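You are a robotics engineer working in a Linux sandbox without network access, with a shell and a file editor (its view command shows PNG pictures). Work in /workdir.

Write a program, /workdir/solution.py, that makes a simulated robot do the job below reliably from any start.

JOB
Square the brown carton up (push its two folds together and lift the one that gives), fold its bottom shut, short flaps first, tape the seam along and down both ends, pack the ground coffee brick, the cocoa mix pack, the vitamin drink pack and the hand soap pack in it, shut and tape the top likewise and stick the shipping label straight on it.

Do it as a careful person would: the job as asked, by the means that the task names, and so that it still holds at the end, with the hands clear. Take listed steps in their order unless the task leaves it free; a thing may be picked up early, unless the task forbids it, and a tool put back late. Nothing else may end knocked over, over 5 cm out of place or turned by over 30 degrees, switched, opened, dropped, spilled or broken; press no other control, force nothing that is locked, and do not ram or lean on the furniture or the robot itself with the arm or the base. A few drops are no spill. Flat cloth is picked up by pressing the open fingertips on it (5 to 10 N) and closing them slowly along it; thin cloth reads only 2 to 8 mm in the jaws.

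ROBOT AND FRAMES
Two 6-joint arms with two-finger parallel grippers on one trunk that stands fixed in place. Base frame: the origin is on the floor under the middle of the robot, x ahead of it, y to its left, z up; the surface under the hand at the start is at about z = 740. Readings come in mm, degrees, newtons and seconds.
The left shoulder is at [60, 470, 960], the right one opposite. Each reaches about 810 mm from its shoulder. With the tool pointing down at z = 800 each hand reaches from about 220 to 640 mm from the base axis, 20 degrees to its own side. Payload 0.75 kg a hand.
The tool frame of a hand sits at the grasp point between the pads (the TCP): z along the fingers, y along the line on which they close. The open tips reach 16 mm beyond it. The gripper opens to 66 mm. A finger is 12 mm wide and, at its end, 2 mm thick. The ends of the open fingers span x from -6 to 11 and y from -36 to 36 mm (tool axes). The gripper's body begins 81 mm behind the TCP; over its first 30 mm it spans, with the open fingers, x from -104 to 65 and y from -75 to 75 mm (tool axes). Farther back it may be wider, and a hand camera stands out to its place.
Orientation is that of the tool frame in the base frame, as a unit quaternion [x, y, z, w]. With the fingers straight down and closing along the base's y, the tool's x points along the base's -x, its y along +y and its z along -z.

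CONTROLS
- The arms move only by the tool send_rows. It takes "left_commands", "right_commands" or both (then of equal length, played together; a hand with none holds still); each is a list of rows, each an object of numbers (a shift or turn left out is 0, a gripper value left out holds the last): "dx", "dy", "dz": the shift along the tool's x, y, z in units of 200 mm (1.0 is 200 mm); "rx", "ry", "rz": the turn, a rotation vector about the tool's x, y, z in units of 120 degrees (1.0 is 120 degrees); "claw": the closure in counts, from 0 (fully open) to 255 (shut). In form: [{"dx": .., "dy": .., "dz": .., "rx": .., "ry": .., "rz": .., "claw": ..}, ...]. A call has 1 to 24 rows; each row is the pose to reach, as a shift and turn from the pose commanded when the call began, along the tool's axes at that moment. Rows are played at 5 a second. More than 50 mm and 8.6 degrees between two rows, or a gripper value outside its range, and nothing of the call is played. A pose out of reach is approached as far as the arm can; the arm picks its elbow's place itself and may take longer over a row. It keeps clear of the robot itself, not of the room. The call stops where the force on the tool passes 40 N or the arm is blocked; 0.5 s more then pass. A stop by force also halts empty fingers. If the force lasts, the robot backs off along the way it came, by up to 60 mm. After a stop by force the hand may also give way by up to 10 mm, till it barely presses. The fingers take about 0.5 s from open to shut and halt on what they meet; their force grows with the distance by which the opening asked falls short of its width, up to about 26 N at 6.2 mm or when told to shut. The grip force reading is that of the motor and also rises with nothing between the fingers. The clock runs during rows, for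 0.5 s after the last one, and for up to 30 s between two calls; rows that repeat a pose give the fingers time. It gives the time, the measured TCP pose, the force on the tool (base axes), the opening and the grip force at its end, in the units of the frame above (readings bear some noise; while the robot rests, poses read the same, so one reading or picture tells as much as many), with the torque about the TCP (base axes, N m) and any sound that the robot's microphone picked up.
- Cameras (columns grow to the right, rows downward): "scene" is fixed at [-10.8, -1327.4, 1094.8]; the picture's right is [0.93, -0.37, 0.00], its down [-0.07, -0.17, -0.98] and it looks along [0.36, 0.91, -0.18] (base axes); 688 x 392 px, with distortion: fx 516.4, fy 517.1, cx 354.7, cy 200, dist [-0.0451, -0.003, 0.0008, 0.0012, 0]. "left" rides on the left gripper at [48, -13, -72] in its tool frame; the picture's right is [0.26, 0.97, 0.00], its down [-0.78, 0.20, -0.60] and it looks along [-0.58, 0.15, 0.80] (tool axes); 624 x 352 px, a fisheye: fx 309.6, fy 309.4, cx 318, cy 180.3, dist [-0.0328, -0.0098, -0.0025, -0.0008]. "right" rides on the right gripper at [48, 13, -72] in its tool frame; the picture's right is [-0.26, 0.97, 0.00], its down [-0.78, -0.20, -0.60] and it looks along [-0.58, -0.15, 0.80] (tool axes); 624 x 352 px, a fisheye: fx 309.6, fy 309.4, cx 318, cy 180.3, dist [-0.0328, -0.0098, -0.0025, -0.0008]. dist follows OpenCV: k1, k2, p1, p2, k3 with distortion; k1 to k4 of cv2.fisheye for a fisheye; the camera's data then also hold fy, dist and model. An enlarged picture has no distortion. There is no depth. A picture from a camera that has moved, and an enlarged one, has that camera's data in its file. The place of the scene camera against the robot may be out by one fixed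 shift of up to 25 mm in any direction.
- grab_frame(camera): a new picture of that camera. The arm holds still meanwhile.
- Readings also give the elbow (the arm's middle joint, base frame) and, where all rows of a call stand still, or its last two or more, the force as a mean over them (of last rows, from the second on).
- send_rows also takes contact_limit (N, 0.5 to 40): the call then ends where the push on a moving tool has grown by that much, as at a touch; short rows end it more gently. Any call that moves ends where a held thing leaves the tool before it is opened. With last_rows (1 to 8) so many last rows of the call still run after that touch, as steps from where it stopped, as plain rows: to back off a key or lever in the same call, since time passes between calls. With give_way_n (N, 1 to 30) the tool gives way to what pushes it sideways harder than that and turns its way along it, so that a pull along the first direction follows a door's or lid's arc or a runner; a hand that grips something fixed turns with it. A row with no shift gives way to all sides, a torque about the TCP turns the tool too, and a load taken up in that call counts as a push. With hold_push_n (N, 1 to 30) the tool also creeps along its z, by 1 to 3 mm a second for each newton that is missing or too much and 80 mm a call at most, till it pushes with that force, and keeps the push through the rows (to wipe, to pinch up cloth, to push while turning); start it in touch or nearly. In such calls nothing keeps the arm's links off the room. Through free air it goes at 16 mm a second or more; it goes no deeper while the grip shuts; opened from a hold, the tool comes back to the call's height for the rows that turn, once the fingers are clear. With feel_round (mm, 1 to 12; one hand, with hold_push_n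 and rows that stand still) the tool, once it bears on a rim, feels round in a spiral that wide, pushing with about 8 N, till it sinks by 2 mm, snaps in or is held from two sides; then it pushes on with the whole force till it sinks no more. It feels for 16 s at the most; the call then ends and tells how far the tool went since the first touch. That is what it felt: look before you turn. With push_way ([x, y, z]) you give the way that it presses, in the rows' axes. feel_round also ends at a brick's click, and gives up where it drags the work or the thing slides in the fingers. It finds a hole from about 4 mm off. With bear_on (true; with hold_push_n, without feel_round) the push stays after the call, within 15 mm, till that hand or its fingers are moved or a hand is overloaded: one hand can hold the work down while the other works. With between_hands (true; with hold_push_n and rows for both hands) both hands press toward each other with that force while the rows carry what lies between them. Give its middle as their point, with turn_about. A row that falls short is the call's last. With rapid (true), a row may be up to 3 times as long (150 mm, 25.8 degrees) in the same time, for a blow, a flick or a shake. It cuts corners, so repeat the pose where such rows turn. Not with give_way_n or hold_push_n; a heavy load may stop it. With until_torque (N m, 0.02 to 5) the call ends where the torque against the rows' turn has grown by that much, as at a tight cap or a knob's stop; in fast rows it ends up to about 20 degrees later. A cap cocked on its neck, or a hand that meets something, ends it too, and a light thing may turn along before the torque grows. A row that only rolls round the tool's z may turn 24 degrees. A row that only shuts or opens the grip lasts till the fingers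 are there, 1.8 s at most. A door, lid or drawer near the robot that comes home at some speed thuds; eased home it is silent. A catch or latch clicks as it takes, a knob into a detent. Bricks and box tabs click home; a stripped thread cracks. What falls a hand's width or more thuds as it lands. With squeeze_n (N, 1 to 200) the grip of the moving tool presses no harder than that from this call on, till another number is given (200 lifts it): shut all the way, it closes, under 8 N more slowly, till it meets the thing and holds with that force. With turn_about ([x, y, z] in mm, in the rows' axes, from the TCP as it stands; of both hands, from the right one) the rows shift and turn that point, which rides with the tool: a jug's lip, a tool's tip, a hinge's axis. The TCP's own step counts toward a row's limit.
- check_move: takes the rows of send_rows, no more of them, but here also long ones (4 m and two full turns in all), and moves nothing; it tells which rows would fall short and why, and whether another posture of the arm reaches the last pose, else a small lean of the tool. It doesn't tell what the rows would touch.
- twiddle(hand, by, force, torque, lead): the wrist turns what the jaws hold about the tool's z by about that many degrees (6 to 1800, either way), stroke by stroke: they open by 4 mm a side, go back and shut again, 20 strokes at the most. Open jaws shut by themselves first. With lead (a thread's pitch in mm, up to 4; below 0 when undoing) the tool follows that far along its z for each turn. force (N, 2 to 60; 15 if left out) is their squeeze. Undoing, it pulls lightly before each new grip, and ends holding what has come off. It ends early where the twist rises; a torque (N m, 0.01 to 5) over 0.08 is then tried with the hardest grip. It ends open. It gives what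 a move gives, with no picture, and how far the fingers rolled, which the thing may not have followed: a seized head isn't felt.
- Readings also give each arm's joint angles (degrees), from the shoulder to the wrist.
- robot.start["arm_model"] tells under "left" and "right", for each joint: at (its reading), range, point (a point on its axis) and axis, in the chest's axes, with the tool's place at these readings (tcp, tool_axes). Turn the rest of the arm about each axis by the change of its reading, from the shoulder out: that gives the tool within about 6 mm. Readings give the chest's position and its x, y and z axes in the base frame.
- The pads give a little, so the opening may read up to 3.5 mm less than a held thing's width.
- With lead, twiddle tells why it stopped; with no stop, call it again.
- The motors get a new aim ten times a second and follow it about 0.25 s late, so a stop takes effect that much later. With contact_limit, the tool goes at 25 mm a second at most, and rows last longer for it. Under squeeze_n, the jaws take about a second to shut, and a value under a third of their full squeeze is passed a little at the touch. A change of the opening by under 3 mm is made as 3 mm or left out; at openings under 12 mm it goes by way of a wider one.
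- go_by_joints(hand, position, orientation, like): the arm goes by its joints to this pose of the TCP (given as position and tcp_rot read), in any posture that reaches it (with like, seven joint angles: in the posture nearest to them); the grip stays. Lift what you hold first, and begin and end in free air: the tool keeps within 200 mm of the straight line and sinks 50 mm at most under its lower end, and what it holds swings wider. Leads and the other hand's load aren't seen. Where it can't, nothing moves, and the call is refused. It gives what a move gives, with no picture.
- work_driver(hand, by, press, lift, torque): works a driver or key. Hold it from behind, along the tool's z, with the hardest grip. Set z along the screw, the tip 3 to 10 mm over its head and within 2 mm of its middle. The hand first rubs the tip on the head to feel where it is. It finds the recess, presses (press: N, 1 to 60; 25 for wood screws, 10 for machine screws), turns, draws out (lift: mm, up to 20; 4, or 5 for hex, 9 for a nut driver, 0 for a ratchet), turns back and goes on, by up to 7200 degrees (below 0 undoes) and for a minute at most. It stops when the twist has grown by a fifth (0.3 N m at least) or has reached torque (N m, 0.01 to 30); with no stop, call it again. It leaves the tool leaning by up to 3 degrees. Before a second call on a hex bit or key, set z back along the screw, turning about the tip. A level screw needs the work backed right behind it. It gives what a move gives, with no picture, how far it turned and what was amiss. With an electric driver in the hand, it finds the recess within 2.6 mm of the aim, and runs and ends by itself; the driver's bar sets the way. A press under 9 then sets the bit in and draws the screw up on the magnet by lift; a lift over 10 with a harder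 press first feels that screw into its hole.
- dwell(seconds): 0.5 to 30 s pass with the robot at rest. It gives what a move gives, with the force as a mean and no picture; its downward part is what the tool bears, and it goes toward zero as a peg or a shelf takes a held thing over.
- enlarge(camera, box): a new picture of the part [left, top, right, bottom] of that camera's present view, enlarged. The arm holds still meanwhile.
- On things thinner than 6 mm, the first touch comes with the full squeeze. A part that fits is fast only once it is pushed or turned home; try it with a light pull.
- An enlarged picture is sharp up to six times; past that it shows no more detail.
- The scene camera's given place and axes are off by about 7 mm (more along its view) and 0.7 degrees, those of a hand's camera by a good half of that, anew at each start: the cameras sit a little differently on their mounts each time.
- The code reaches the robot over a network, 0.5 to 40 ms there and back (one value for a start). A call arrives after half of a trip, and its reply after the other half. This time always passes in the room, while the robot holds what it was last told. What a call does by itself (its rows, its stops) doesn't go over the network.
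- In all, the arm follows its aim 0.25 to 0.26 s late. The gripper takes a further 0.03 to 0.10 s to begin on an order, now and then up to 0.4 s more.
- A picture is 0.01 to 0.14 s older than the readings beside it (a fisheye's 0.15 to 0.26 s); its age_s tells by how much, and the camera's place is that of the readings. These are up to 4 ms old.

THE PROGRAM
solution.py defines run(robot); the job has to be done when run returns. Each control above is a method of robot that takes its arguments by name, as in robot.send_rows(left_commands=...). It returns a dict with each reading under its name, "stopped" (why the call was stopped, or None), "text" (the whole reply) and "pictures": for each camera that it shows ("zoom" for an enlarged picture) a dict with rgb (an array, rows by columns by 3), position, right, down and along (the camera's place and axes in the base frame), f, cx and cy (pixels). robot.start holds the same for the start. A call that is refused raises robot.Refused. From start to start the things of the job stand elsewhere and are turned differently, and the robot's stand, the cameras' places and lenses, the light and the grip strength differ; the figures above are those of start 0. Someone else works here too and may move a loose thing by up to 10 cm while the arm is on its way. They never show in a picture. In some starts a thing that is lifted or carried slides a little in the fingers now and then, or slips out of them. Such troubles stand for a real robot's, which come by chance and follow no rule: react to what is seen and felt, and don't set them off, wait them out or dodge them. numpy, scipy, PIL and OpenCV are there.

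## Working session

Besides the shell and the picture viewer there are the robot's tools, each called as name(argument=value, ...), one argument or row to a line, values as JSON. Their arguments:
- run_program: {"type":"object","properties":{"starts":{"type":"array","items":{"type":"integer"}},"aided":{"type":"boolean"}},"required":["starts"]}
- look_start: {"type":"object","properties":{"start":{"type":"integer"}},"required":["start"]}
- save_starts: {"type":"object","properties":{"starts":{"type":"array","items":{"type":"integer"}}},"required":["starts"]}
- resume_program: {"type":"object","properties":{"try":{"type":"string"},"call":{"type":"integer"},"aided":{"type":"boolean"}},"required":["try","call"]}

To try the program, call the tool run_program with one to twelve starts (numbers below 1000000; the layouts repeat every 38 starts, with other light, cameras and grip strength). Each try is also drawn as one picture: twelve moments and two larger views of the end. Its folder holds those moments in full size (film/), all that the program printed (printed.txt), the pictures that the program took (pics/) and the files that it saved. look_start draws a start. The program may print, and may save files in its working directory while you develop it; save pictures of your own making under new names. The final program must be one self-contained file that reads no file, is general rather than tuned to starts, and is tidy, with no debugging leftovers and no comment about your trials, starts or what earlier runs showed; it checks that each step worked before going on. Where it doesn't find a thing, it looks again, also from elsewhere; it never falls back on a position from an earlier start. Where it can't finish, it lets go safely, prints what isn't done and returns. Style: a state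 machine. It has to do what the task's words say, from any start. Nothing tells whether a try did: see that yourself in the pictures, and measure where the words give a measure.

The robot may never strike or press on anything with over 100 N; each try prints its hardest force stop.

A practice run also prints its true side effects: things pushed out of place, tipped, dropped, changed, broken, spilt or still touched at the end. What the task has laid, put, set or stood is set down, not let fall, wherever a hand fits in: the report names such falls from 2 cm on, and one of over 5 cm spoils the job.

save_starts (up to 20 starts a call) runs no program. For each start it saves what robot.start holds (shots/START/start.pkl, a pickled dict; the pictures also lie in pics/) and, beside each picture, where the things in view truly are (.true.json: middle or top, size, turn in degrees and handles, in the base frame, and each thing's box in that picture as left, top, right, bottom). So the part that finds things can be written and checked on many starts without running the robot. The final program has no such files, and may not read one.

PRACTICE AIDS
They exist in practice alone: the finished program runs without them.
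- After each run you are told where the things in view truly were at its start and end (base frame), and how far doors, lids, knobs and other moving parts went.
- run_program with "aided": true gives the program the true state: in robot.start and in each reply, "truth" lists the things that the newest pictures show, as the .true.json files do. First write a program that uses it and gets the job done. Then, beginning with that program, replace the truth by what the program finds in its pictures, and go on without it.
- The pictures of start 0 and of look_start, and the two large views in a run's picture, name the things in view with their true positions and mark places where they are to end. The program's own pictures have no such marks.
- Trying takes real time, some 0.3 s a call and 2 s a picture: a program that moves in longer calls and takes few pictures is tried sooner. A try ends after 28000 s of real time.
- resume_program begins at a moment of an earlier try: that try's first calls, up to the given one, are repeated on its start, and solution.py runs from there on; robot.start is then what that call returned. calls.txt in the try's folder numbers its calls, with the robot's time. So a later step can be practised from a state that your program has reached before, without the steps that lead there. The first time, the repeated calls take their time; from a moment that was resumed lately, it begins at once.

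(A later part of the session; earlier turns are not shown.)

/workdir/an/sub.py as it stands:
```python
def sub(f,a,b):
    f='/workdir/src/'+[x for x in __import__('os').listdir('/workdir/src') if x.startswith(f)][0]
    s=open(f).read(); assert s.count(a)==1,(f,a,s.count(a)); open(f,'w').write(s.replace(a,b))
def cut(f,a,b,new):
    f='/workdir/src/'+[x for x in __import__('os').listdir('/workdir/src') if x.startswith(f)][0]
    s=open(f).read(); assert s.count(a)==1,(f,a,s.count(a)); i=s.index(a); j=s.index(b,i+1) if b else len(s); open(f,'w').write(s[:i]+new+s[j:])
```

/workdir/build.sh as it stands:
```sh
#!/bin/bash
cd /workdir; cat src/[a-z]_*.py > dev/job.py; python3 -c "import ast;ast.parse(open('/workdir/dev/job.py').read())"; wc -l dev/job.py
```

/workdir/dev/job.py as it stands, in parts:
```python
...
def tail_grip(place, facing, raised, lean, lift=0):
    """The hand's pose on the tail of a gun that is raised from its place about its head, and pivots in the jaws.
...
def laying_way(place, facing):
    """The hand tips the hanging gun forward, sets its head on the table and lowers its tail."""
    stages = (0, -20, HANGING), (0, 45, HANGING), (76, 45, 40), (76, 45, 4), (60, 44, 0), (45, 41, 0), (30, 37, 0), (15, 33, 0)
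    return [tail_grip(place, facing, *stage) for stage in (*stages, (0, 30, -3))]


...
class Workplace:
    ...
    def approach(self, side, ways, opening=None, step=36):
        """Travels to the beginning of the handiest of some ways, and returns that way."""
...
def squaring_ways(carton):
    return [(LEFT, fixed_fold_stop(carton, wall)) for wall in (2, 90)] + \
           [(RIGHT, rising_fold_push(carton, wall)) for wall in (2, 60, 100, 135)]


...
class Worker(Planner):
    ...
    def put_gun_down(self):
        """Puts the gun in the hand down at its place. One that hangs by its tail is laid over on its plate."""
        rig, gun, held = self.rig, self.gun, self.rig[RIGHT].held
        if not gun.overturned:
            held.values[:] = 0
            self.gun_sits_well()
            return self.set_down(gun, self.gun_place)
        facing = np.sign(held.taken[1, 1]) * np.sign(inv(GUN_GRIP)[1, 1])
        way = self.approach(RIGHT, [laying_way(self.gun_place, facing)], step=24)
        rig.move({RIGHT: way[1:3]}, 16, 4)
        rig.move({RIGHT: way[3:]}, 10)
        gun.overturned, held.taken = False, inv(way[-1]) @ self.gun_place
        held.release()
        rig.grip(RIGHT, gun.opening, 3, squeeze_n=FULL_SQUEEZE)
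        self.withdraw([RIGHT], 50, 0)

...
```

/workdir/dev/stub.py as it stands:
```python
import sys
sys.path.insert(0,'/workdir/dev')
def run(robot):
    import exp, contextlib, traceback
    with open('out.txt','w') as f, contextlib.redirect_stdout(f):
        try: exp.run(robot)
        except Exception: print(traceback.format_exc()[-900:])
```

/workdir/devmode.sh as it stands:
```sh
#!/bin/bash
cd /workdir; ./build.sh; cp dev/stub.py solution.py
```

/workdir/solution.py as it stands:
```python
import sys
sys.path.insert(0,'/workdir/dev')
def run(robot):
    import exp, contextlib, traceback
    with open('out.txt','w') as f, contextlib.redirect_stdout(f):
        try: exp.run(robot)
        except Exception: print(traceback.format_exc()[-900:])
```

```bash
cd /workdir && python3 - <<'E'
import sys; sys.path.insert(0,'an')
from sub import *
sub('h','''        facing = np.sign(held.taken[1, 1]) * np.sign(inv(GUN_GRIP)[1, 1])
        way = self.approach(RIGHT, [laying_way(self.gun_place, facing)], step=24)
''','''        facing = np.sign((held.taken @ GUN_GRIP)[1, 1])
        way = self.approach(RIGHT, [laying_way(self.gun_place, facing)], step=24)
''')
E
./devmode.sh
```

```text
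2856 dev/job.py
```

resume_program(
  try="116_start44",
  call=679,
  aided=true,
)

```text
start 44: the program ran to its end; ended at 1261 s after 41 calls; force stops 0; side effects: none; picture: runs/121_start44/film.png
truly, at the start (base frame, mm): brown carton middle [450.0, -263.0, 742.0], turned -78.0 degrees; ground coffee brick middle [326.0, -60.0, 760.0], turned 19.0 degrees; brown carton inside top [406.0, -272.0, 818.0], turned -78.0 degrees; cocoa mix pack middle [316.0, 46.0, 758.0], turned -158.0 degrees; vitamin drink pack middle [435.0, 65.0, 755.0], turned 141.0 degrees; hand soap pack middle [317.0, 169.0, 755.0], turned 8.0 degrees; shipping label middle [589.0, -33.0, 815.0], turned -122.0 degrees; brown carton back wall middle [481.0, -409.0, 751.0], turned to 178.0 degrees (shut 90.0, open 0.0); brown carton back bottom flap middle [394.0, -428.0, 751.0], turned to 0.0 degrees (shut 90.0, open 0.0); brown carton back top flap middle [568.0, -391.0, 751.0], turned to 0.0 degrees (shut 90.0, open 0.0); brown carton front bottom flap middle [363.0, -281.0, 742.0], turned to 0.0 degrees (shut 90.0, open 0.0); brown carton left wall middle [442.0, -228.0, 748.0], turned to 2.0 degrees (shut 90.0, open 0.0); brown carton left bottom flap middle [359.0, -246.0, 748.0], turned to 0.0 degrees (shut 90.0, open 0.0); brown carton front top flap middle [536.0, -244.0, 742.0], turned to 0.0 degrees (shut 90.0, open 0.0); brown carton left top flap middle [525.0, -211.0, 748.0], turned to 0.0 degrees (shut 90.0, open 0.0); red tape gun middle [529.0, -656.0, 769.0], turned 9.0 degrees
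truly, at the end (base frame, mm): brown carton middle [378.0, -5.0, 792.0], turned -18.0 degrees; ground coffee brick middle [395.0, -137.0, 767.0], turned -15.0 degrees; brown carton inside top [355.0, -78.0, 748.0], turned -18.0 degrees; cocoa mix pack middle [317.0, -27.0, 765.0], turned 165.0 degrees; vitamin drink pack middle [415.0, -58.0, 762.0], turned -18.0 degrees; hand soap pack middle [302.0, -101.0, 762.0], turned -17.0 degrees; shipping label middle [589.0, -33.0, 815.0], turned -122.0 degrees; red tape gun middle [538.0, -658.0, 769.0], turned 10.0 degrees
truly, parts that move: brown carton back wall turns from 90 (shut) to 0 (open) degrees: 178 at the start, 45 to 178 on the way, 92.5 at the end; brown carton back bottom flap turns from 90 (shut) to 0 (open) degrees: 0 at the start, -66.6 to 90.7 on the way, 90 at the end; brown carton back top flap turns from 90 (shut) to 0 (open) degrees: 0 at the start, -64.3 to 90.5 on the way, 52.9 at the end; brown carton front bottom flap turns from 90 (shut) to 0 (open) degrees: 0 at the start, -65.6 to 90.3 on the way, 90 at the end; brown carton left wall turns from 90 (shut) to 0 (open) degrees: 2 at the start, 2 to 135 on the way, 87.5 at the end; brown carton left bottom flap turns from 90 (shut) to 0 (open) degrees: 0 at the start, 0 to 132.6 on the way, 89.7 at the end; brown carton front top flap turns from 90 (shut) to 0 (open) degrees: 0 at the start, -63.8 to 90.3 on the way, 53 at the end; brown carton left top flap turns from 90 (shut) to 0 (open) degrees: 0 at the start, 0 to 129.4 on the way, 88.8 at the end
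```

```bash
cd /workdir && cut -c1-150 runs/121_start44/out.txt
```

```text
0.4 from /workdir/runs/116_start44/ck/0679_PUT_GUN_BACK_t1197.pkl
679 t=1197 PUT_GUN_BACK
  680 r[205,-202,78] lag[-22,-6,36] F[1,1,1] w66  T[378,-5,792] yaw -18 tilt 90 bB90 bT53 fB90 fT53 lB90 lT89 lW88 rB90 rT89
  681 r[226,-195,43] lag[-1,0,0] F[-1,0,2] w66  T[378,-5,792] yaw -18 tilt 90 bB90 bT53 fB90 fT53 lB90 lT89 lW88 rB90 rT89
  683 see tape g 29/44 [444,-221,124] by [2,-11,4] err[-86,-62,1]
  684 r[306,-228,4] lag[-37,5,55] F[-6,-3,0] w48  T[378,-5,792] yaw -18 tilt 90 bB90 bT53 fB90 fT53 lB90 lT89 lW88 rB90 rT89
  685 r[343,-237,-49] lag[-1,-1,2] F[1,1,2] w48  T[378,-5,792] yaw -18 tilt 90 bB90 bT53 fB90 fT53 lB90 lT89 lW88 rB90 rT89
  686 r[349,-242,-72] lag[0,-2,1] F[-6,-3,1] w48  T[378,-5,792] yaw -18 tilt 90 bB90 bT53 fB90 fT53 lB90 lT89 lW88 rB90 rT89
  687 r[351,-240,-73] lag[1,0,0] F[-3,-2,0] w48  T[378,-5,792] yaw -18 tilt 90 bB90 bT53 fB90 fT53 lB90 lT89 lW88 rB90 rT89
  688 r[354,-242,-100] lag[-1,2,-1] F[-5,-2,1] w48  T[378,-5,792] yaw -18 tilt 90 bB90 bT53 fB90 fT53 lB90 lT89 lW88 rB90 rT89
  689 r[357,-242,-100] lag[2,2,-1] F[-4,-2,2] w22  T[378,-5,792] yaw -18 tilt 90 bB90 bT53 fB90 fT53 lB90 lT89 lW88 rB90 rT89
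  690 roller gun z 794 tilt 169 pivot -36 along -33 depth 1 y 19 2 w 21.8 g [3,0,10] True
  691 roller gun z 826 tilt 155 pivot -25 along -34 depth 3 y 19 2 w 21.8 g [4,0,9] True
  692 roller gun z 855 tilt 140 pivot -13 along -36 depth 4 y 19 2 w 21.8 g [4,0,9] True
  693 roller gun z 884 tilt 118 pivot 5 along -38 depth 8 y 19 2 w 21.8 g [5,0,9] True
  694 roller gun z 929 tilt 103 pivot 17 along -39 depth 10 y 19 2 w 21.7 g [5,0,9] True
  695 roller gun z 936 tilt 103 pivot 18 along -39 depth 11 y 19 2 w 21.7 g [5,0,9] True
695 t=1221 PUT_GUN_BACK
  696 roller gun z 937 tilt 106 pivot 28 along -38 depth 11 y 21 3 w 21.8 g [2,3,9] True
  697 roller gun z 944 tilt 110 pivot 47 along -37 depth 13 y 21 3 w 21.7 g [-1,3,9] True
  698 roller gun z 953 tilt 110 pivot 60 along -37 depth 13 y 19 2 w 21.7 g [-3,0,9] True
  699 roller gun z 940 tilt 87 pivot 61 along -38 depth 12 y 20 3 w 21.7 g [0,0,10] True
  700 roller gun z 948 tilt 64 pivot 61 along -39 depth 11 y 19 2 w 21.7 g [4,0,9] True
  701 roller gun z 948 tilt 63 pivot 42 along -40 depth 8 y 19 2 w 21.7 g [7,0,7] True
  702 roller gun z 939 tilt 64 pivot 41 along -40 depth 8 y 20 3 w 21.7 g [7,0,7] True
  703 roller gun z 926 tilt 64 pivot 41 along -41 depth 8 y 21 4 w 21.7 g [7,0,7] True
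  704 roller gun z 924 tilt 64 pivot 41 along -41 depth 8 y 22 4 w 21.7 g [7,0,7] True
  705 roller gun z 884 tilt 64 pivot 41 along -40 depth 8 y 20 4 w 21.7 g [7,0,7] True
  706 roller gun z 877 tilt 56 pivot 49 along -40 depth 10 y 20 3 w 21.8 g [7,0,7] True
  707 roller gun z 863 tilt 45 pivot 62 along -40 depth 12 y 20 3 w 21.8 g [7,0,7] True
  708 roller gun z 844 tilt 34 pivot 77 along -39 depth 15 y 19 2 w 21.8 g [6,0,8] True
  709 roller gun z 822 tilt 23 pivot 91 along -39 depth 18 y 19 2 w 21.8 g [6,0,8] True
  710 roller gun z 797 tilt 12 pivot 105 along -37 depth 19 y 18 2 w 21.8 g [6,0,8] True
  711 roller gun z 769 tilt 0 pivot 119 along -35 depth 20 y 19 2 w 21.8 g [5,0,9] True
  712 roller gun z 773 tilt 6 pivot 125 along -34 depth 20 y 21 2 w 21.8 g [5,0,9] True
  713 r[250,-564,-92] lag[1,-1,-1] F[0,0,5] w48  T[378,-5,792] yaw -18 tilt 90 bB90 bT53 fB90 fT53 lB90 lT89 lW88 rB90 rT89
  714 r[230,-574,-51] lag[3,1,-3] F[4,-1,-3] w48  T[378,-5,792] yaw -18 tilt 90 bB90 bT53 fB90 fT53 lB90 lT89 lW88 rB90 rT89
  715 r[237,-554,12] lag[-38,-46,-29] F[2,-2,-1] w66  T[378,-5,792] yaw -18 tilt 90 bB90 bT53 fB90 fT53 lB90 lT89 lW88 rB90 rT89
  716 r[253,-529,23] lag[-23,-22,-19] F[1,-1,1] w66  T[378,-5,792] yaw -18 tilt 90 bB90 bT53 fB90 fT53 lB90 lT89 lW88 rB90 rT89
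  717 r[269,-513,35] lag[-9,-6,-9] F[0,-1,2] w66  T[378,-5,792] yaw -18 tilt 90 bB90 bT53 fB90 fT53 lB90 lT89 lW88 rB90 rT89
  718 r[279,-506,43] lag[0,1,-2] F[1,-1,1] w66  T[378,-5,792] yaw -18 tilt 90 bB90 bT53 fB90 fT53 lB90 lT89 lW88 rB90 rT89
  720 see tape g 61/76 [684,-686,10] by [-1,-6,0] err[-3,-2,0]
720 t=1261 CHECK_TAPE
```

```bash
cd /workdir && python3 - <<'E'
import sys; sys.path.insert(0,'an')
from sub import *
sub('e','''    stages = (0, -20, HANGING), (0, 45, HANGING), (76, 45, 40), (76, 45, 4), (60, 44, 0), (45, 41, 0), (30, 37, 0), (15, 33, 0)
    return [tail_grip(place, facing, *stage) for stage in (*stages, (0, 30, -3))]
''','''    stages = [(0, -20, HANGING), (0, 45, HANGING), (76, 45, 40)] + [(raised, 30 + raised / 5, 3) for raised in range(75, -1, -15)]
    return [tail_grip(place, facing, *stage) for stage in stages]
''')
sub('g','''for wall in (2, 90)] + ''','''for wall in (2, 83)] + ''')
E
cat > dev/cfg.py <<'E'
STOP=(); TRACE=('TAPE_SEAM',); HELP=False; START=3; PICS=None; FINE=0
E
./devmode.sh
cat an/sum.py
```

```text
2856 dev/job.py
import sys,glob,re
runs=sorted(glob.glob('/workdir/runs/*')); n=sys.argv[1] if len(sys.argv)>1 else runs[-1].split('/')[-1][:3]
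for d in [r for r in runs if r.split('/')[-1].startswith(n)]:
    o=[]; st=''; seq=[]
    for l in open(d+'/out.txt').read().split('\n'):
        m=re.match(r'(\d+) t=(\d+) (\w+)',l)
        if m: st=l; seq.append(m); continue
        if 'rip' in l or 'snap' in l or not l.strip(): continue
        if re.match(r'\s+\d+ [lr]\[',l) or 'roller' in l[:16] or l.startswith('   gains') or l.startswith('   aim') or l.startswith('   lag') or l.startswith('   inside'): continue
        if l.startswith('   slide') and max(abs(int(x)) for x in l.split()[1:])<13: continue
        if re.match(r'\s+\d+ see carton \d',l) or (' insp ' in l and ' tube ' in l and 'SQUARE' in (st or 'SQUARE') and int(l.split('[')[1].split(',')[3])>75): continue
        if re.match(r'\s+\d+ see',l):
            e=re.search(r'err\[(.*)\]',l); big=e and max(abs(int(x)) for x in e[1].split(','))>9
            if 'tape g' in l and 'PUT_GUN' in st and 'BAD' in l: continue
            if 'BAD' not in l and not big: continue
            l=re.sub(r' \[.*by',' by',l)
        if re.match(r'\s+\d+ insp',l):
            e=[abs(int(x)) for x in re.search(r'err \[(.*)\]',l)[1].split(',')]
            if max(e[:2])<13 and max(e[2:4])<6 and max(e[4:])<13 and 'tilt' not in l: continue
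        if st: o.append('['+st+']'); st=''
        o.append(l.strip()[:150])
    c={}
    for m in seq: c[m[3]]=c.get(m[3],0)+1
    print('==',d.split('/')[-1],'calls',seq[-1][1],'t',seq[-1][2],' '.join(f'{k[:9].lower()}{v}' for k,v in c.items() if k in('MAKE_ROOM','SLIDE_CARTON','SQUARE_UP','TAPE_SEAM','FETCH_PACK','RECOVER','FOLD_SHORT_FLAPS','CLEAR_WAY','TURN_OVER')))
    print('\n'.join('  '+x for x in o[:int(sys.argv[2]) if len(sys.argv)>2 else 25]))
```

run_program(
  starts=[49,50,51,52,53,54,55,56],
  aided=true,
)

```text
start 49: the program ran to its end; ended at 1375 s after 774 calls; force stops 0; side effects: none; picture: runs/122_start49/film.png
truly, at the start (base frame, mm): brown carton middle [358.0, -165.0, 742.0], turned -88.0 degrees; ground coffee brick middle [326.0, 97.0, 760.0], turned -12.0 degrees; brown carton inside top [313.0, -166.0, 818.0], turned -88.0 degrees; cocoa mix pack middle [373.0, 266.0, 758.0], turned -152.0 degrees; vitamin drink pack middle [445.0, 105.0, 755.0], turned -93.0 degrees; hand soap pack middle [567.0, 220.0, 755.0], turned -121.0 degrees; shipping label middle [526.0, 96.0, 815.0], turned -90.0 degrees; brown carton back top flap middle [451.0, -312.0, 751.0], turned to 0.0 degrees (shut 90.0, open 0.0); brown carton back wall middle [363.0, -315.0, 751.0], turned to 178.0 degrees (shut 90.0, open 0.0); brown carton front top flap middle [446.0, -162.0, 742.0], turned to 0.0 degrees (shut 90.0, open 0.0); brown carton left top flap middle [441.0, -127.0, 748.0], turned to 0.0 degrees (shut 90.0, open 0.0); brown carton left wall middle [356.0, -130.0, 748.0], turned to 2.0 degrees (shut 90.0, open 0.0); brown carton back bottom flap middle [274.0, -318.0, 751.0], turned to 0.0 degrees (shut 90.0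, open 0.0); brown carton front bottom flap middle [269.0, -168.0, 742.0], turned to 0.0 degrees (shut 90.0, open 0.0); brown carton left bottom flap middle [271.0, -133.0, 748.0], turned to 0.0 degrees (shut 90.0, open 0.0); label feeder middle [552.0, 97.0, 777.0], turned -90.0 degrees
truly, at the end (base frame, mm): brown carton middle [387.0, -2.0, 792.0], turned -7.0 degrees; shipping label middle [388.0, -40.0, 845.0], turned -96.0 degrees; red tape gun middle [455.0, -538.0, 769.0], turned -28.0 degrees; brown carton back top flap middle [379.0, -118.0, 843.0], turned to 89.9 degrees (shut 90.0, open 0.0); brown carton back wall middle [375.0, -156.0, 792.0], turned to 92.4 degrees (shut 90.0, open 0.0); brown carton right top flap middle [454.0, -89.0, 839.0], turned to 90.0 degrees (shut 90.0, open 0.0); brown carton right wall middle [492.0, -92.0, 792.0], turned to 87.6 degrees (shut 90.0, open 0.0); brown carton left top flap middle [308.0, -69.0, 839.0], turned to 90.0 degrees (shut 90.0, open 0.0); brown carton front top flap middle [383.0, -40.0, 843.0], turned to 90.3 degrees (shut 90.0, open 0.0); label feeder middle [552.0, 97.0, 777.0], turned -90.0 degrees; carton leaflet middle [742.0, -184.0, 873.0], turned -89.0 degrees
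truly, parts that move: brown carton back top flap turns from 90 (shut) to 0 (open) degrees: 0 at the start, -67.6 to 90.5 on the way, 89.9 at the end; brown carton back wall turns from 90 (shut) to 0 (open) degrees: 178 at the start, 45 to 178 on the way, 92.4 at the end; brown carton front top flap turns from 90 (shut) to 0 (open) degrees: 0 at the start, -68.3 to 90.3 on the way, 90.3 at the end; brown carton left top flap turns from 90 (shut) to 0 (open) degrees: 0 at the start, 0 to 130.3 on the way, 90 at the end; brown carton left wall turns from 90 (shut) to 0 (open) degrees: 2 at the start, 2 to 135 on the way, 87.6 at the end; brown carton back bottom flap turns from 90 (shut) to 0 (open) degrees: 0 at the start, -50.1 to 90.7 on the way, 90 at the end; brown carton front bottom flap turns from 90 (shut) to 0 (open) degrees: 0 at the start, -50.7 to 90.3 on the way, 90 at the end; brown carton left bottom flap turns from 90 (shut) to 0 (open) degrees: 0 at the start, 0 to 130.8 on the way, 89.7 at the end

start 50: the program ran to its end; ended at 1376 s after 801 calls; force stops 0; side effects: none; picture: runs/122_start50/film.png
truly, at the start (base frame, mm): ground coffee brick middle [385.0, 110.0, 760.0], turned 0.0 degrees; brown carton inside top [425.0, -85.0, 818.0], turned -90.0 degrees; cocoa mix pack middle [438.0, 194.0, 758.0], turned 169.0 degrees; vitamin drink pack middle [494.0, 92.0, 755.0], turned -73.0 degrees; hand soap pack middle [433.0, 276.0, 755.0], turned 1.0 degrees; shipping label middle [595.0, 150.0, 815.0], turned -90.0 degrees; brown carton front bottom flap middle [381.0, -85.0, 742.0], turned to 0.0 degrees (shut 90.0, open 0.0); brown carton left bottom flap middle [385.0, -50.0, 748.0], turned to 0.0 degrees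 (shut 90.0, open 0.0); brown carton back bottom flap middle [381.0, -235.0, 751.0], turned to 0.0 degrees (shut 90.0, open 0.0); brown carton right bottom flap middle [385.0, -270.0, 744.0], turned to -0.0 degrees (shut 90.0, open 0.0); brown carton left wall middle [470.0, -50.0, 748.0], turned to 2.0 degrees (shut 90.0, open 0.0); brown carton back wall middle [470.0, -235.0, 751.0], turned to 178.0 degrees (shut 90.0, open 0.0); brown carton right wall middle [470.0, -270.0, 744.0], turned to 2.0 degrees (shut 90.0, open 0.0); brown carton left top flap middle [555.0, -50.0, 748.0], turned to 0.0 degrees (shut 90.0, open 0.0); brown carton front top flap middle [559.0, -85.0, 742.0], turned to 0.0 degrees (shut 90.0, open 0.0); brown carton back top flap middle [559.0, -235.0, 751.0], turned to 0.0 degrees (shut 90.0, open 0.0)
truly, at the end (base frame, mm): brown carton middle [406.0, 14.0, 792.0], turned -14.0 degrees; brown carton inside top [387.0, -61.0, 748.0], turned -14.0 degrees; shipping label middle [403.0, -23.0, 845.0], turned -104.0 degrees; red tape gun middle [483.0, -469.0, 769.0], turned 16.0 degrees; brown carton back top flap middle [383.0, -100.0, 843.0], turned to 89.8 degrees (shut 90.0, open 0.0); brown carton back wall middle [373.0, -137.0, 792.0], turned to 92.4 degrees (shut 90.0, open 0.0); brown carton right top flap middle [460.0, -81.0, 839.0], turned to 90.0 degrees (shut 90.0, open 0.0); brown carton right wall middle [498.0, -90.0, 792.0], turned to 87.6 degrees (shut 90.0, open 0.0); brown carton left top flap middle [318.0, -42.0, 839.0], turned to 90.0 degrees (shut 90.0, open 0.0); brown carton front top flap middle [396.0, -23.0, 843.0], turned to 90.3 degrees (shut 90.0, open 0.0); label feeder middle [621.0, 150.0, 777.0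], turned -90.0 degrees; brown carton back bottom flap middle [383.0, -100.0, 742.0], turned to 90.0 degrees (shut 90.0, open 0.0)
truly, parts that move: brown carton front bottom flap turns from 90 (shut) to 0 (open) degrees: 0 at the start, -54.3 to 90.3 on the way, 90 at the end; brown carton left bottom flap turns from 90 (shut) to 0 (open) degrees: 0 at the start, 0 to 135.4 on the way, 89.7 at the end; brown carton back bottom flap turns from 90 (shut) to 0 (open) degrees: 0 at the start, -54.3 to 90.7 on the way, 90 at the end; brown carton right bottom flap turns from 90 (shut) to 0 (open) degrees: -0 at the start, -0 to 132.2 on the way, 89.7 at the end; brown carton left wall turns from 90 (shut) to 0 (open) degrees: 2 at the start, 2 to 135 on the way, 87.6 at the end; brown carton back wall turns from 90 (shut) to 0 (open) degrees: 178 at the start, 45 to 178 on the way, 92.4 at the end; brown carton right wall turns from 90 (shut) to 0 (open) degrees: 2 at the start, 2 to 135 on the way, 87.6 at the end; brown carton left top flap turns from 90 (shut) to 0 (open) degrees: 0 at the start, 0 to 128 on the way, 90 at the end

start 51: the program ran to its end; ended at 1600 s after 907 calls; force stops 0; side effects: none; picture: runs/122_start51/film.png
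truly, at the start (base frame, mm): brown carton middle [380.0, -203.0, 742.0], turned 23.0 degrees; ground coffee brick middle [338.0, 23.0, 760.0], turned 2.0 degrees; brown carton inside top [398.0, -244.0, 818.0], turned 23.0 degrees; cocoa mix pack middle [322.0, 152.0, 758.0], turned -155.0 degrees; vitamin drink pack middle [494.0, 144.0, 755.0], turned 96.0 degrees; hand soap pack middle [437.0, 304.0, 755.0], turned -178.0 degrees; shipping label middle [603.0, 86.0, 815.0], turned -110.0 degrees; brown carton left bottom flap middle [381.0, -295.0, 748.0], turned to 0.0 degrees (shut 90.0, open 0.0); brown carton front bottom flap middle [415.0, -285.0, 742.0], turned to 0.0 degrees (shut 90.0, open 0.0); brown carton left wall middle [348.0, -217.0, 748.0], turned to 2.0 degrees (shut 90.0, open 0.0); brown carton back bottom flap middle [553.0, -226.0, 751.0], turned to 0.0 degrees (shut 90.0, open 0.0); brown carton back wall middle [518.0, -144.0, 751.0], turned to 178.0 degrees (shut 90.0, open 0.0); brown carton left top flap middle [315.0, -138.0, 748.0], turned to 0.0 degrees (shut 90.0, open 0.0); brown carton back top flap middle [484.0, -63.0, 751.0], turned to 0.0 degrees (shut 90.0, open 0.0); brown carton front top flap middle [346.0, -121.0, 742.0], turned to 0.0 degrees (shut 90.0, open 0.0); brown carton right bottom flap middle [584.0, -209.0, 744.0], turned to -0.0 degrees (shut 90.0, open 0.0)
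truly, at the end (base frame, mm): brown carton middle [393.0, 13.0, 792.0], turned -18.0 degrees; brown carton inside top [370.0, -60.0, 748.0], turned -18.0 degrees; shipping label middle [390.0, -24.0, 845.0], turned -108.0 degrees; red tape gun middle [536.0, -481.0, 769.0], turned 11.0 degrees; brown carton back top flap middle [365.0, -99.0, 843.0], turned to 89.9 degrees (shut 90.0, open 0.0); brown carton back wall middle [353.0, -135.0, 792.0], turned to 92.5 degrees (shut 90.0, open 0.0); brown carton right top flap middle [443.0, -84.0, 839.0], turned to 90.0 degrees (shut 90.0, open 0.0); brown carton right wall middle [480.0, -95.0, 792.0], turned to 87.5 degrees (shut 90.0, open 0.0); brown carton front top flap middle [382.0, -23.0, 843.0], turned to 90.3 degrees (shut 90.0, open 0.0); brown carton left top flap middle [303.0, -37.0, 839.0], turned to 90.0 degrees (shut 90.0, open 0.0); brown carton back bottom flap middle [365.0, -99.0, 742.0], turned to 90.0 degrees (shut 90.0, open 0.0)
truly, parts that move: brown carton left bottom flap turns from 90 (shut) to 0 (open) degrees: 0 at the start, 0 to 137.1 on the way, 89.7 at the end; brown carton front bottom flap turns from 90 (shut) to 0 (open) degrees: 0 at the start, -54.1 to 90.3 on the way, 90 at the end; brown carton left wall turns from 90 (shut) to 0 (open) degrees: 2 at the start, 2 to 135 on the way, 87.5 at the end; brown carton back bottom flap turns from 90 (shut) to 0 (open) degrees: 0 at the start, -54.2 to 90.7 on the way, 90 at the end; brown carton back wall turns from 90 (shut) to 0 (open) degrees: 178 at the start, 45 to 178 on the way, 92.5 at the end; brown carton left top flap turns from 90 (shut) to 0 (open) degrees: 0 at the start, 0 to 129.9 on the way, 90 at the end; brown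 carton back top flap turns from 90 (shut) to 0 (open) degrees: 0 at the start, -73.3 to 90.5 on the way, 89.9 at the end; brown carton front top flap turns from 90 (shut) to 0 (open) degrees: 0 at the start, -72.2 to 90.3 on the way, 90.3 at the end

start 52: the program ran to its end; ended at 1482 s after 822 calls; force stops 0; side effects: none; picture: runs/122_start52/film.png
truly, at the start (base frame, mm): brown carton middle [338.0, -68.0, 742.0], turned -85.0 degrees; ground coffee brick middle [367.0, 167.0, 760.0], turned -177.0 degrees; brown carton inside top [294.0, -72.0, 818.0], turned -85.0 degrees; cocoa mix pack middle [313.0, 273.0, 758.0], turned 100.0 degrees; vitamin drink pack middle [449.0, 264.0, 755.0], turned -8.0 degrees; hand soap pack middle [510.0, 396.0, 755.0], turned -66.0 degrees; shipping label middle [575.0, 182.0, 815.0], turned -101.0 degrees; brown carton left wall middle [335.0, -33.0, 748.0], turned to 2.0 degrees (shut 90.0, open 0.0); brown carton left top flap middle [419.0, -25.0, 748.0], turned to 0.0 degrees (shut 90.0, open 0.0); brown carton left bottom flap middle [250.0, -41.0, 748.0], turned to 0.0 degrees (shut 90.0, open 0.0); brown carton front top flap middle [426.0, -59.0, 742.0], turned to 0.0 degrees (shut 90.0, open 0.0); brown carton front bottom flap middle [250.0, -76.0, 742.0], turned to 0.0 degrees (shut 90.0, open 0.0); brown carton back wall middle [352.0, -217.0, 751.0], turned to 178.0 degrees (shut 90.0, open 0.0); brown carton back top flap middle [440.0, -209.0, 751.0], turned to 0.0 degrees (shut 90.0, open 0.0); brown carton back bottom flap middle [264.0, -225.0, 751.0], turned to 0.0 degrees (shut 90.0, open 0.0); label feeder middle [600.0, 177.0, 777.0], turned -101.0 degrees
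truly, at the end (base frame, mm): brown carton middle [383.0, 15.0, 792.0], turned -14.0 degrees; brown carton inside top [364.0, -60.0, 748.0], turned -14.0 degrees; shipping label middle [379.0, -23.0, 845.0], turned -104.0 degrees; red tape gun middle [483.0, -462.0, 769.0], turned 11.0 degrees; brown carton back top flap middle [360.0, -99.0, 843.0], turned to 89.8 degrees (shut 90.0, open 0.0); brown carton back wall middle [351.0, -136.0, 792.0], turned to 92.5 degrees (shut 90.0, open 0.0); brown carton right top flap middle [438.0, -80.0, 839.0], turned to 90.0 degrees (shut 90.0, open 0.0); brown carton right wall middle [475.0, -88.0, 792.0], turned to 87.5 degrees (shut 90.0, open 0.0); label feeder middle [600.0, 177.0, 777.0], turned -101.0 degrees; brown carton front top flap middle [374.0, -22.0, 843.0], turned to 90.3 degrees (shut 90.0, open 0.0); brown carton left top flap middle [296.0, -41.0, 839.0], turned to 90.0 degrees (shut 90.0, open 0.0); brown carton back bottom flap middle [360.0, -99.0, 742.0], turned to 90.0 degrees (shut 90.0, open 0.0)
truly, parts that move: brown carton left wall turns from 90 (shut) to 0 (open) degrees: 2 at the start, 2 to 135 on the way, 87.5 at the end; brown carton left top flap turns from 90 (shut) to 0 (open) degrees: 0 at the start, 0 to 127.7 on the way, 90 at the end; brown carton left bottom flap turns from 90 (shut) to 0 (open) degrees: 0 at the start, 0 to 133.6 on the way, 89.7 at the end; brown carton front top flap turns from 90 (shut) to 0 (open) degrees: 0 at the start, -66.8 to 90.3 on the way, 90.3 at the end; brown carton front bottom flap turns from 90 (shut) to 0 (open) degrees: 0 at the start, -68.3 to 90.3 on the way, 90 at the end; brown carton back wall turns from 90 (shut) to 0 (open) degrees: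 178 at the start, 45 to 178 on the way, 92.5 at the end; brown carton back top flap turns from 90 (shut) to 0 (open) degrees: 0 at the start, -66.9 to 90.3 on the way, 89.8 at the end; brown carton back bottom flap turns from 90 (shut) to 0 (open) degrees: 0 at the start, -67.5 to 90.7 on the way, 90 at the end

start 53: the program ran to its end; ended at 1413 s after 818 calls; force stops 1, the hardest at 40 N; side effects: none; picture: runs/122_start53/film.png
truly, at the start (base frame, mm): brown carton middle [529.0, -160.0, 742.0], turned -93.0 degrees; ground coffee brick middle [379.0, 73.0, 760.0], turned -82.0 degrees; brown carton inside top [485.0, -157.0, 818.0], turned -93.0 degrees; cocoa mix pack middle [357.0, 206.0, 758.0], turned 74.0 degrees; vitamin drink pack middle [534.0, 32.0, 755.0], turned 45.0 degrees; hand soap pack middle [517.0, 145.0, 755.0], turned -134.0 degrees; shipping label middle [656.0, 88.0, 815.0], turned -113.0 degrees; brown carton left bottom flap middle [446.0, -120.0, 748.0], turned to 0.0 degrees (shut 90.0, open 0.0); brown carton front bottom flap middle [441.0, -155.0, 742.0], turned to 0.0 degrees (shut 90.0, open 0.0); brown carton back bottom flap middle [433.0, -305.0, 751.0], turned to 0.0 degrees (shut 90.0, open 0.0); brown carton right bottom flap middle [435.0, -340.0, 744.0], turned to -0.0 degrees (shut 90.0, open 0.0); brown carton left wall middle [531.0, -125.0, 748.0], turned to 2.0 degrees (shut 90.0, open 0.0); brown carton back wall middle [521.0, -309.0, 751.0], turned to 178.0 degrees (shut 90.0, open 0.0); label feeder middle [680.0, 77.0, 777.0], turned -113.0 degrees; brown carton left top flap middle [616.0, -129.0, 748.0], turned to 0.0 degrees (shut 90.0, open 0.0); brown carton front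 top flap middle [618.0, -165.0, 742.0], turned to 0.0 degrees (shut 90.0, open 0.0)
truly, at the end (base frame, mm): brown carton middle [404.0, 10.0, 792.0], turned -16.0 degrees; shipping label middle [398.0, -27.0, 845.0], turned -105.0 degrees; brown carton back top flap middle [378.0, -103.0, 843.0], turned to 89.8 degrees (shut 90.0, open 0.0); red tape gun middle [591.0, -500.0, 769.0], turned 10.0 degrees; brown carton back wall middle [367.0, -139.0, 792.0], turned to 92.4 degrees (shut 90.0, open 0.0); brown carton right top flap middle [456.0, -86.0, 839.0], turned to 90.0 degrees (shut 90.0, open 0.0); brown carton right wall middle [493.0, -96.0, 792.0], turned to 87.6 degrees (shut 90.0, open 0.0); brown carton front top flap middle [393.0, -27.0, 843.0], turned to 90.3 degrees (shut 90.0, open 0.0); brown carton left top flap middle [315.0, -43.0, 839.0], turned to 90.0 degrees (shut 90.0, open 0.0)
truly, parts that move: brown carton left bottom flap turns from 90 (shut) to 0 (open) degrees: 0 at the start, 0 to 133.8 on the way, 89.7 at the end; brown carton front bottom flap turns from 90 (shut) to 0 (open) degrees: 0 at the start, -54.4 to 90.3 on the way, 90 at the end; brown carton back bottom flap turns from 90 (shut) to 0 (open) degrees: 0 at the start, -53.6 to 90.6 on the way, 90 at the end; brown carton right bottom flap turns from 90 (shut) to 0 (open) degrees: -0 at the start, -0 to 127.8 on the way, 89.7 at the end; brown carton left wall turns from 90 (shut) to 0 (open) degrees: 2 at the start, 2 to 135 on the way, 87.6 at the end; brown carton back wall turns from 90 (shut) to 0 (open) degrees: 178 at the start, 45 to 178 on the way, 92.4 at the end; brown carton left top flap turns from 90 (shut) to 0 (open) degrees: 0 at the start, 0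 to 126.9 on the way, 90 at the end; brown carton front top flap turns from 90 (shut) to 0 (open) degrees: 0 at the start, -58.8 to 90.3 on the way, 90.3 at the end

start 54: the program ran to its end; ended at 1552 s after 900 calls; force stops 0; side effects: none; picture: runs/122_start54/film.png
truly, at the start (base frame, mm): brown carton middle [382.0, -60.0, 742.0], turned -104.0 degrees; ground coffee brick middle [313.0, 179.0, 760.0], turned -39.0 degrees; brown carton inside top [339.0, -50.0, 818.0], turned -104.0 degrees; cocoa mix pack middle [402.0, 303.0, 758.0], turned 110.0 degrees; vitamin drink pack middle [446.0, 150.0, 755.0], turned -83.0 degrees; hand soap pack middle [546.0, 369.0, 755.0], turned -124.0 degrees; shipping label middle [545.0, 171.0, 815.0], turned -108.0 degrees; brown carton left wall middle [390.0, -26.0, 748.0], turned to 2.0 degrees (shut 90.0, open 0.0); brown carton left bottom flap middle [308.0, -6.0, 748.0], turned to 0.0 degrees (shut 90.0, open 0.0); brown carton front bottom flap middle [296.0, -39.0, 742.0], turned to 0.0 degrees (shut 90.0, open 0.0); brown carton back wall middle [346.0, -206.0, 751.0], turned to 178.0 degrees (shut 90.0, open 0.0); brown carton back bottom flap middle [260.0, -184.0, 751.0], turned to 0.0 degrees (shut 90.0, open 0.0); brown carton left top flap middle [473.0, -47.0, 748.0], turned to 0.0 degrees (shut 90.0, open 0.0); brown carton front top flap middle [468.0, -82.0, 742.0], turned to 0.0 degrees (shut 90.0, open 0.0); brown carton right wall middle [337.0, -240.0, 744.0], turned to 2.0 degrees (shut 90.0, open 0.0); brown carton back top flap middle [432.0, -227.0, 751.0], turned to 0.0 degrees (shut 90.0, open 0.0)
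truly, at the end (base frame, mm): brown carton middle [380.0, -6.0, 792.0], turned -11.0 degrees; shipping label middle [380.0, -43.0, 845.0], turned -100.0 degrees; red tape gun middle [531.0, -420.0, 769.0], turned -9.0 degrees; brown carton back top flap middle [364.0, -121.0, 843.0], turned to 89.9 degrees (shut 90.0, open 0.0); brown carton back wall middle [357.0, -158.0, 792.0], turned to 92.4 degrees (shut 90.0, open 0.0); brown carton right top flap middle [441.0, -97.0, 839.0], turned to 90.0 degrees (shut 90.0, open 0.0); label feeder middle [569.0, 163.0, 777.0], turned -108.0 degrees; brown carton right wall middle [478.0, -103.0, 792.0], turned to 87.6 degrees (shut 90.0, open 0.0); brown carton left top flap middle [296.0, -67.0, 839.0], turned to 90.0 degrees (shut 90.0, open 0.0); brown carton front top flap middle [373.0, -44.0, 843.0], turned to 90.3 degrees (shut 90.0, open 0.0); brown carton back bottom flap middle [364.0, -121.0, 742.0], turned to 90.0 degrees (shut 90.0, open 0.0)
truly, parts that move: brown carton left wall turns from 90 (shut) to 0 (open) degrees: 2 at the start, 2 to 135 on the way, 87.6 at the end; brown carton left bottom flap turns from 90 (shut) to 0 (open) degrees: 0 at the start, 0 to 138 on the way, 89.7 at the end; brown carton front bottom flap turns from 90 (shut) to 0 (open) degrees: 0 at the start, -54.8 to 90.3 on the way, 90 at the end; brown carton back wall turns from 90 (shut) to 0 (open) degrees: 178 at the start, 45 to 178 on the way, 92.4 at the end; brown carton back bottom flap turns from 90 (shut) to 0 (open) degrees: 0 at the start, -54 to 90.7 on the way, 90 at the end; brown carton left top flap turns from 90 (shut) to 0 (open) degrees: 0 at the start, 0 to 132.4 on the way, 90 at the end; brown carton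 front top flap turns from 90 (shut) to 0 (open) degrees: 0 at the start, -55.7 to 90.3 on the way, 90.3 at the end; brown carton right wall turns from 90 (shut) to 0 (open) degrees: 2 at the start, 2 to 135 on the way, 87.6 at the end

start 55: the program ran to its end; ended at 1434 s after 825 calls; force stops 0; side effects: none; picture: runs/122_start55/film.png
truly, at the start (base frame, mm): brown carton middle [404.0, -144.0, 742.0], turned -105.0 degrees; ground coffee brick middle [481.0, 189.0, 760.0], turned -108.0 degrees; brown carton inside top [361.0, -133.0, 818.0], turned -105.0 degrees; cocoa mix pack middle [291.0, 173.0, 758.0], turned 89.0 degrees; vitamin drink pack middle [412.0, 71.0, 755.0], turned 70.0 degrees; hand soap pack middle [386.0, 225.0, 755.0], turned -101.0 degrees; shipping label middle [611.0, 62.0, 815.0], turned -56.0 degrees; brown carton left wall middle [413.0, -110.0, 748.0], turned to 2.0 degrees (shut 90.0, open 0.0); brown carton back wall middle [366.0, -289.0, 751.0], turned to 178.0 degrees (shut 90.0, open 0.0); brown carton front bottom flap middle [318.0, -121.0, 742.0], turned to 0.0 degrees (shut 90.0, open 0.0); brown carton left bottom flap middle [331.0, -88.0, 748.0], turned to 0.0 degrees (shut 90.0, open 0.0); brown carton back bottom flap middle [280.0, -266.0, 751.0], turned to 0.0 degrees (shut 90.0, open 0.0); brown carton front top flap middle [490.0, -167.0, 742.0], turned to 0.0 degrees (shut 90.0, open 0.0); brown carton left top flap middle [495.0, -132.0, 748.0], turned to 0.0 degrees (shut 90.0, open 0.0); brown carton right wall middle [357.0, -323.0, 744.0], turned to 2.0 degrees (shut 90.0, open 0.0); brown carton back top flap middle [452.0, -312.0, 751.0], turned to 0.0 degrees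 (shut 90.0, open 0.0)
truly, at the end (base frame, mm): brown carton middle [391.0, -72.0, 792.0], turned -18.0 degrees; shipping label middle [384.0, -109.0, 845.0], turned -107.0 degrees; brown carton back top flap middle [362.0, -184.0, 843.0], turned to 89.9 degrees (shut 90.0, open 0.0); brown carton right top flap middle [440.0, -170.0, 839.0], turned to 90.0 degrees (shut 90.0, open 0.0); brown carton back wall middle [350.0, -220.0, 792.0], turned to 92.4 degrees (shut 90.0, open 0.0); brown carton right wall middle [477.0, -180.0, 792.0], turned to 87.6 degrees (shut 90.0, open 0.0); red tape gun middle [510.0, -554.0, 769.0], turned 18.0 degrees; brown carton front top flap middle [379.0, -108.0, 843.0], turned to 90.3 degrees (shut 90.0, open 0.0); brown carton left top flap middle [301.0, -122.0, 839.0], turned to 90.0 degrees (shut 90.0, open 0.0); brown carton back bottom flap middle [362.0, -184.0, 742.0], turned to 90.0 degrees (shut 90.0, open 0.0); brown carton left wall middle [264.0, -112.0, 792.0], turned to 87.6 degrees (shut 90.0, open 0.0); brown carton front bottom flap middle [379.0, -108.0, 742.0], turned to 90.0 degrees (shut 90.0, open 0.0)
truly, parts that move: brown carton left wall turns from 90 (shut) to 0 (open) degrees: 2 at the start, 2 to 135 on the way, 87.6 at the end; brown carton back wall turns from 90 (shut) to 0 (open) degrees: 178 at the start, 45 to 178 on the way, 92.4 at the end; brown carton front bottom flap turns from 90 (shut) to 0 (open) degrees: 0 at the start, -68.8 to 90.3 on the way, 90 at the end; brown carton left bottom flap turns from 90 (shut) to 0 (open) degrees: 0 at the start, 0 to 132.4 on the way, 89.7 at the end; brown carton back bottom flap turns from 90 (shut) to 0 (open) degrees: 0 at the start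, -67.8 to 90.7 on the way, 90 at the end; brown carton front top flap turns from 90 (shut) to 0 (open) degrees: 0 at the start, -68.9 to 90.3 on the way, 90.3 at the end; brown carton left top flap turns from 90 (shut) to 0 (open) degrees: 0 at the start, 0 to 128.6 on the way, 90 at the end; brown carton right wall turns from 90 (shut) to 0 (open) degrees: 2 at the start, 2 to 135 on the way, 87.6 at the end

start 56: the program ran to its end; ended at 1371 s after 797 calls; force stops 0; side effects: none; picture: runs/122_start56/film.png
truly, at the start (base frame, mm): brown carton middle [420.0, -135.0, 742.0], turned -90.0 degrees; ground coffee brick middle [335.0, 60.0, 760.0], turned 0.0 degrees; brown carton inside top [375.0, -135.0, 818.0], turned -90.0 degrees; cocoa mix pack middle [321.0, 220.0, 758.0], turned 137.0 degrees; vitamin drink pack middle [428.0, 107.0, 755.0], turned -84.0 degrees; hand soap pack middle [451.0, 198.0, 755.0], turned 174.0 degrees; shipping label middle [545.0, 100.0, 815.0], turned -90.0 degrees; brown carton left bottom flap middle [335.0, -100.0, 748.0], turned to 0.0 degrees (shut 90.0, open 0.0); brown carton front bottom flap middle [331.0, -135.0, 742.0], turned to 0.0 degrees (shut 90.0, open 0.0); brown carton left wall middle [420.0, -100.0, 748.0], turned to 2.0 degrees (shut 90.0, open 0.0); brown carton left top flap middle [505.0, -100.0, 748.0], turned to 0.0 degrees (shut 90.0, open 0.0); brown carton back bottom flap middle [331.0, -285.0, 751.0], turned to 0.0 degrees (shut 90.0, open 0.0); brown carton front top flap middle [509.0, -135.0, 742.0], turned to 0.0 degrees (shut 90.0, open 0.0); brown carton back wall middle [420.0, -285.0, 751.0], turned to 178.0 degrees (shut 90.0, open 0.0); brown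 carton back top flap middle [509.0, -285.0, 751.0], turned to 0.0 degrees (shut 90.0, open 0.0); label feeder middle [571.0, 100.0, 777.0], turned -90.0 degrees
truly, at the end (base frame, mm): brown carton middle [385.0, -6.0, 792.0], turned -17.0 degrees; shipping label middle [381.0, -43.0, 845.0], turned -107.0 degrees; red tape gun middle [440.0, -526.0, 769.0], turned 11.0 degrees; brown carton back top flap middle [357.0, -118.0, 843.0], turned to 90.0 degrees (shut 90.0, open 0.0); brown carton right top flap middle [436.0, -103.0, 839.0], turned to 90.0 degrees (shut 90.0, open 0.0); brown carton back wall middle [346.0, -154.0, 792.0], turned to 92.4 degrees (shut 90.0, open 0.0); brown carton right wall middle [473.0, -113.0, 792.0], turned to 87.6 degrees (shut 90.0, open 0.0); brown carton front top flap middle [374.0, -42.0, 843.0], turned to 90.3 degrees (shut 90.0, open 0.0); brown carton left top flap middle [296.0, -57.0, 839.0], turned to 90.0 degrees (shut 90.0, open 0.0); label feeder middle [571.0, 100.0, 777.0], turned -90.0 degrees
truly, parts that move: brown carton left bottom flap turns from 90 (shut) to 0 (open) degrees: 0 at the start, 0 to 135.5 on the way, 89.7 at the end; brown carton front bottom flap turns from 90 (shut) to 0 (open) degrees: 0 at the start, -67.3 to 90.3 on the way, 90 at the end; brown carton left wall turns from 90 (shut) to 0 (open) degrees: 2 at the start, 2 to 135.1 on the way, 87.6 at the end; brown carton left top flap turns from 90 (shut) to 0 (open) degrees: 0 at the start, 0 to 132.2 on the way, 90 at the end; brown carton back bottom flap turns from 90 (shut) to 0 (open) degrees: 0 at the start, -67.2 to 90.7 on the way, 90 at the end; brown carton front top flap turns from 90 (shut) to 0 (open) degrees: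 0 at the start, -68.3 to 90.3 on the way, 90.3 at the end; brown carton back wall turns from 90 (shut) to 0 (open) degrees: 178 at the start, 45 to 178 on the way, 92.4 at the end; brown carton back top flap turns from 90 (shut) to 0 (open) degrees: 0 at the start, -67.8 to 90.6 on the way, 90 at the end
```

```bash
cd /workdir && python3 an/sum.py 122 | grep -v "refit \[[0-9]\.[0-9]* *[01]\.[0-9]*\]" | grep -v "^  \[[0-9]* t=[0-9]* TAPE_SEAM\]$"; grep -h refit runs/122*/out.txt | tr -d '\n' | sed 's/ *refit//g'
```

```text
== 122_start49 calls 750 t 1339 make_room5 slide_car2 square_up1 fold_shor6 tape_seam2 turn_over1 fetch_pac4 clear_way2
  [0 t=0 LOOK_ROUND]
  39 see tape g 66/71 by [2,8,3] err[-11,-4,0]
  [40 t=90 MAKE_ROOM]
  43 see ground BAD 0/63 by [0,0,0] err[25,40,-3]
  [106 t=183 SLIDE_CARTON]
  109 see carton BAD 3/71 by [-6,4,1,0,0,0,0,0] err[55,-88,-71]
  [240 t=440 FETCH_GUN]
  250 see tape g 64/68 by [4,7,3] err[-10,-4,0]
  [310 t=563 PUT_GUN_BACK]
  321 see tape g 70/78 by [2,2,1] err[-11,-3,-1]
  [597 t=1078 FETCH_GUN]
  606 see tape g 57/72 by [5,4,1] err[-11,-3,-1]
  [671 t=1202 PUT_GUN_BACK]
  685 see tape g 70/77 by [4,2,1] err[-10,-4,-1]
  [750 t=1339 PRESS_LABEL]
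  The job is done.
== 122_start50 calls 778 t 1341 make_room5 slide_car3 square_up1 fold_shor6 tape_seam2 turn_over1 fetch_pac4 clear_way1
  [778 t=1341 PRESS_LABEL]
  The job is done.
== 122_start51 calls 884 t 1564 make_room4 slide_car8 square_up3 recover3 fold_shor6 tape_seam2 turn_over1 fetch_pac6 clear_way1
  [178 t=323 SQUARE_UP]
  SQUARE_UP: the carton did not open
  [201 t=363 CHECK_SQUARE]
  207 see carton BAD 11/125 by [15,-3,3,-3,0,0,0,0] err[16,7,3]
  207 see carton BAD 14/136 by [-23,-26,4,2,0,0,0,0] err[-22,-15,5]
  207 see carton BAD 18/177 by [23,-11,-11,-1,0,0,0,0] err[24,0,-11]
  [488 t=901 FETCH_PACK]
  ! 495 stopped in row 6 (left hand): the held thing left the tool; the commanded pose is now the measured one
  FETCH_PACK: stopped in row 6 (left hand): the held thing left the tool; the commanded pose is now the measured one
  [511 t=931 FETCH_PACK]
  ! 521 stopped in row 6 (left hand): the held thing left the tool; the commanded pose is now the measured one
  FETCH_PACK: stopped in row 6 (left hand): the held thing left the tool; the commanded pose is now the measured one
  [884 t=1564 PRESS_LABEL]
  The job is done.
== 122_start52 calls 799 t 1446 make_room2 slide_car2 square_up1 fold_shor6 tape_seam3 turn_over1 fetch_pac4 clear_way1
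  [269 t=511 CHECK_TAPE]
  The tape has a gap at the near end and the seam
  refit [1.9 0. ]
  refit [2.1 0. ]
  [799 t=1446 PRESS_LABEL]
  The job is done.
== 122_start53 calls 795 t 1378 make_room7 slide_car3 square_up1 fold_shor6 tape_seam2 turn_over1 fetch_pac4 recover1 clear_way1
  [40 t=89 MAKE_ROOM]
  43 see ground BAD 0/59 by [0,0,0] err[24,76,0]
  [719 t=1254 PUT_GUN_BACK]
  ! 729 stopped in row 3 (right hand): the force on the tool passed its limit at 40 N (the readings are from after the stop); the commande
  PUT_GUN_BACK: stopped in row 3 (right hand): the force on the tool passed its limit at 40 N (the readings are from after the stop); the commanded pose
  [734 t=1280 PUT_GUN_BACK]
  slide -27 31
  [795 t=1378 PRESS_LABEL]
  The job is done.
== 122_start54 calls 877 t 1517 make_room4 slide_car3 square_up1 fold_shor6 tape_seam3 turn_over1 fetch_pac4 clear_way2
  [330 t=574 PUT_GUN_BACK]
  slide 13 -3
  [343 t=592 CHECK_TAPE]
  The tape has a gap at the near end
  refit [7.1 3.7]
  [434 t=744 PUT_GUN_BACK]
  slide 14 -6
  [877 t=1517 PRESS_LABEL]
  The job is done.
== 122_start55 calls 802 t 1398 make_room6 recover1 slide_car3 square_up1 fold_shor6 tape_seam2 turn_over1 fetch_pac4 clear_way2
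  [79 t=142 MAKE_ROOM]
  ! 89 stopped in row 5 (left hand): the held thing left the tool; the commanded pose is now the measured one
  MAKE_ROOM: stopped in row 5 (left hand): the held thing left the tool; the commanded pose is now the measured one
  [722 t=1264 PUT_GUN_BACK]
  slide 21 1
  [802 t=1398 PRESS_LABEL]
  The job is done.
== 122_start56 calls 774 t 1337 make_room5 slide_car3 square_up1 fold_shor6 tape_seam2 turn_over1 fetch_pac4 clear_way2
  [261 t=448 FETCH_GUN]
  273 see tape g 85/97 by [2,-1,0] err[10,7,0]
  [618 t=1081 FETCH_GUN]
  630 see tape g 84/98 by [2,-1,0] err[10,6,0]
  [774 t=1337 PRESS_LABEL]
  The job is done.
 [5.6 0.1] [3.3 0.2] [1.1 0.3] [1.  0.2] [3.1 0.4] [1.3 0.4] [1.5 0.1] [1.9 0. ] [2.1 0. ] [1.4 0.3] [5.9 0.2] [2.3 0.4] [7.1 3.7] [1.6 0.1] [2.2 0.1] [1.1 0.1] [0.1 0.3] [0.2 0.3]
```

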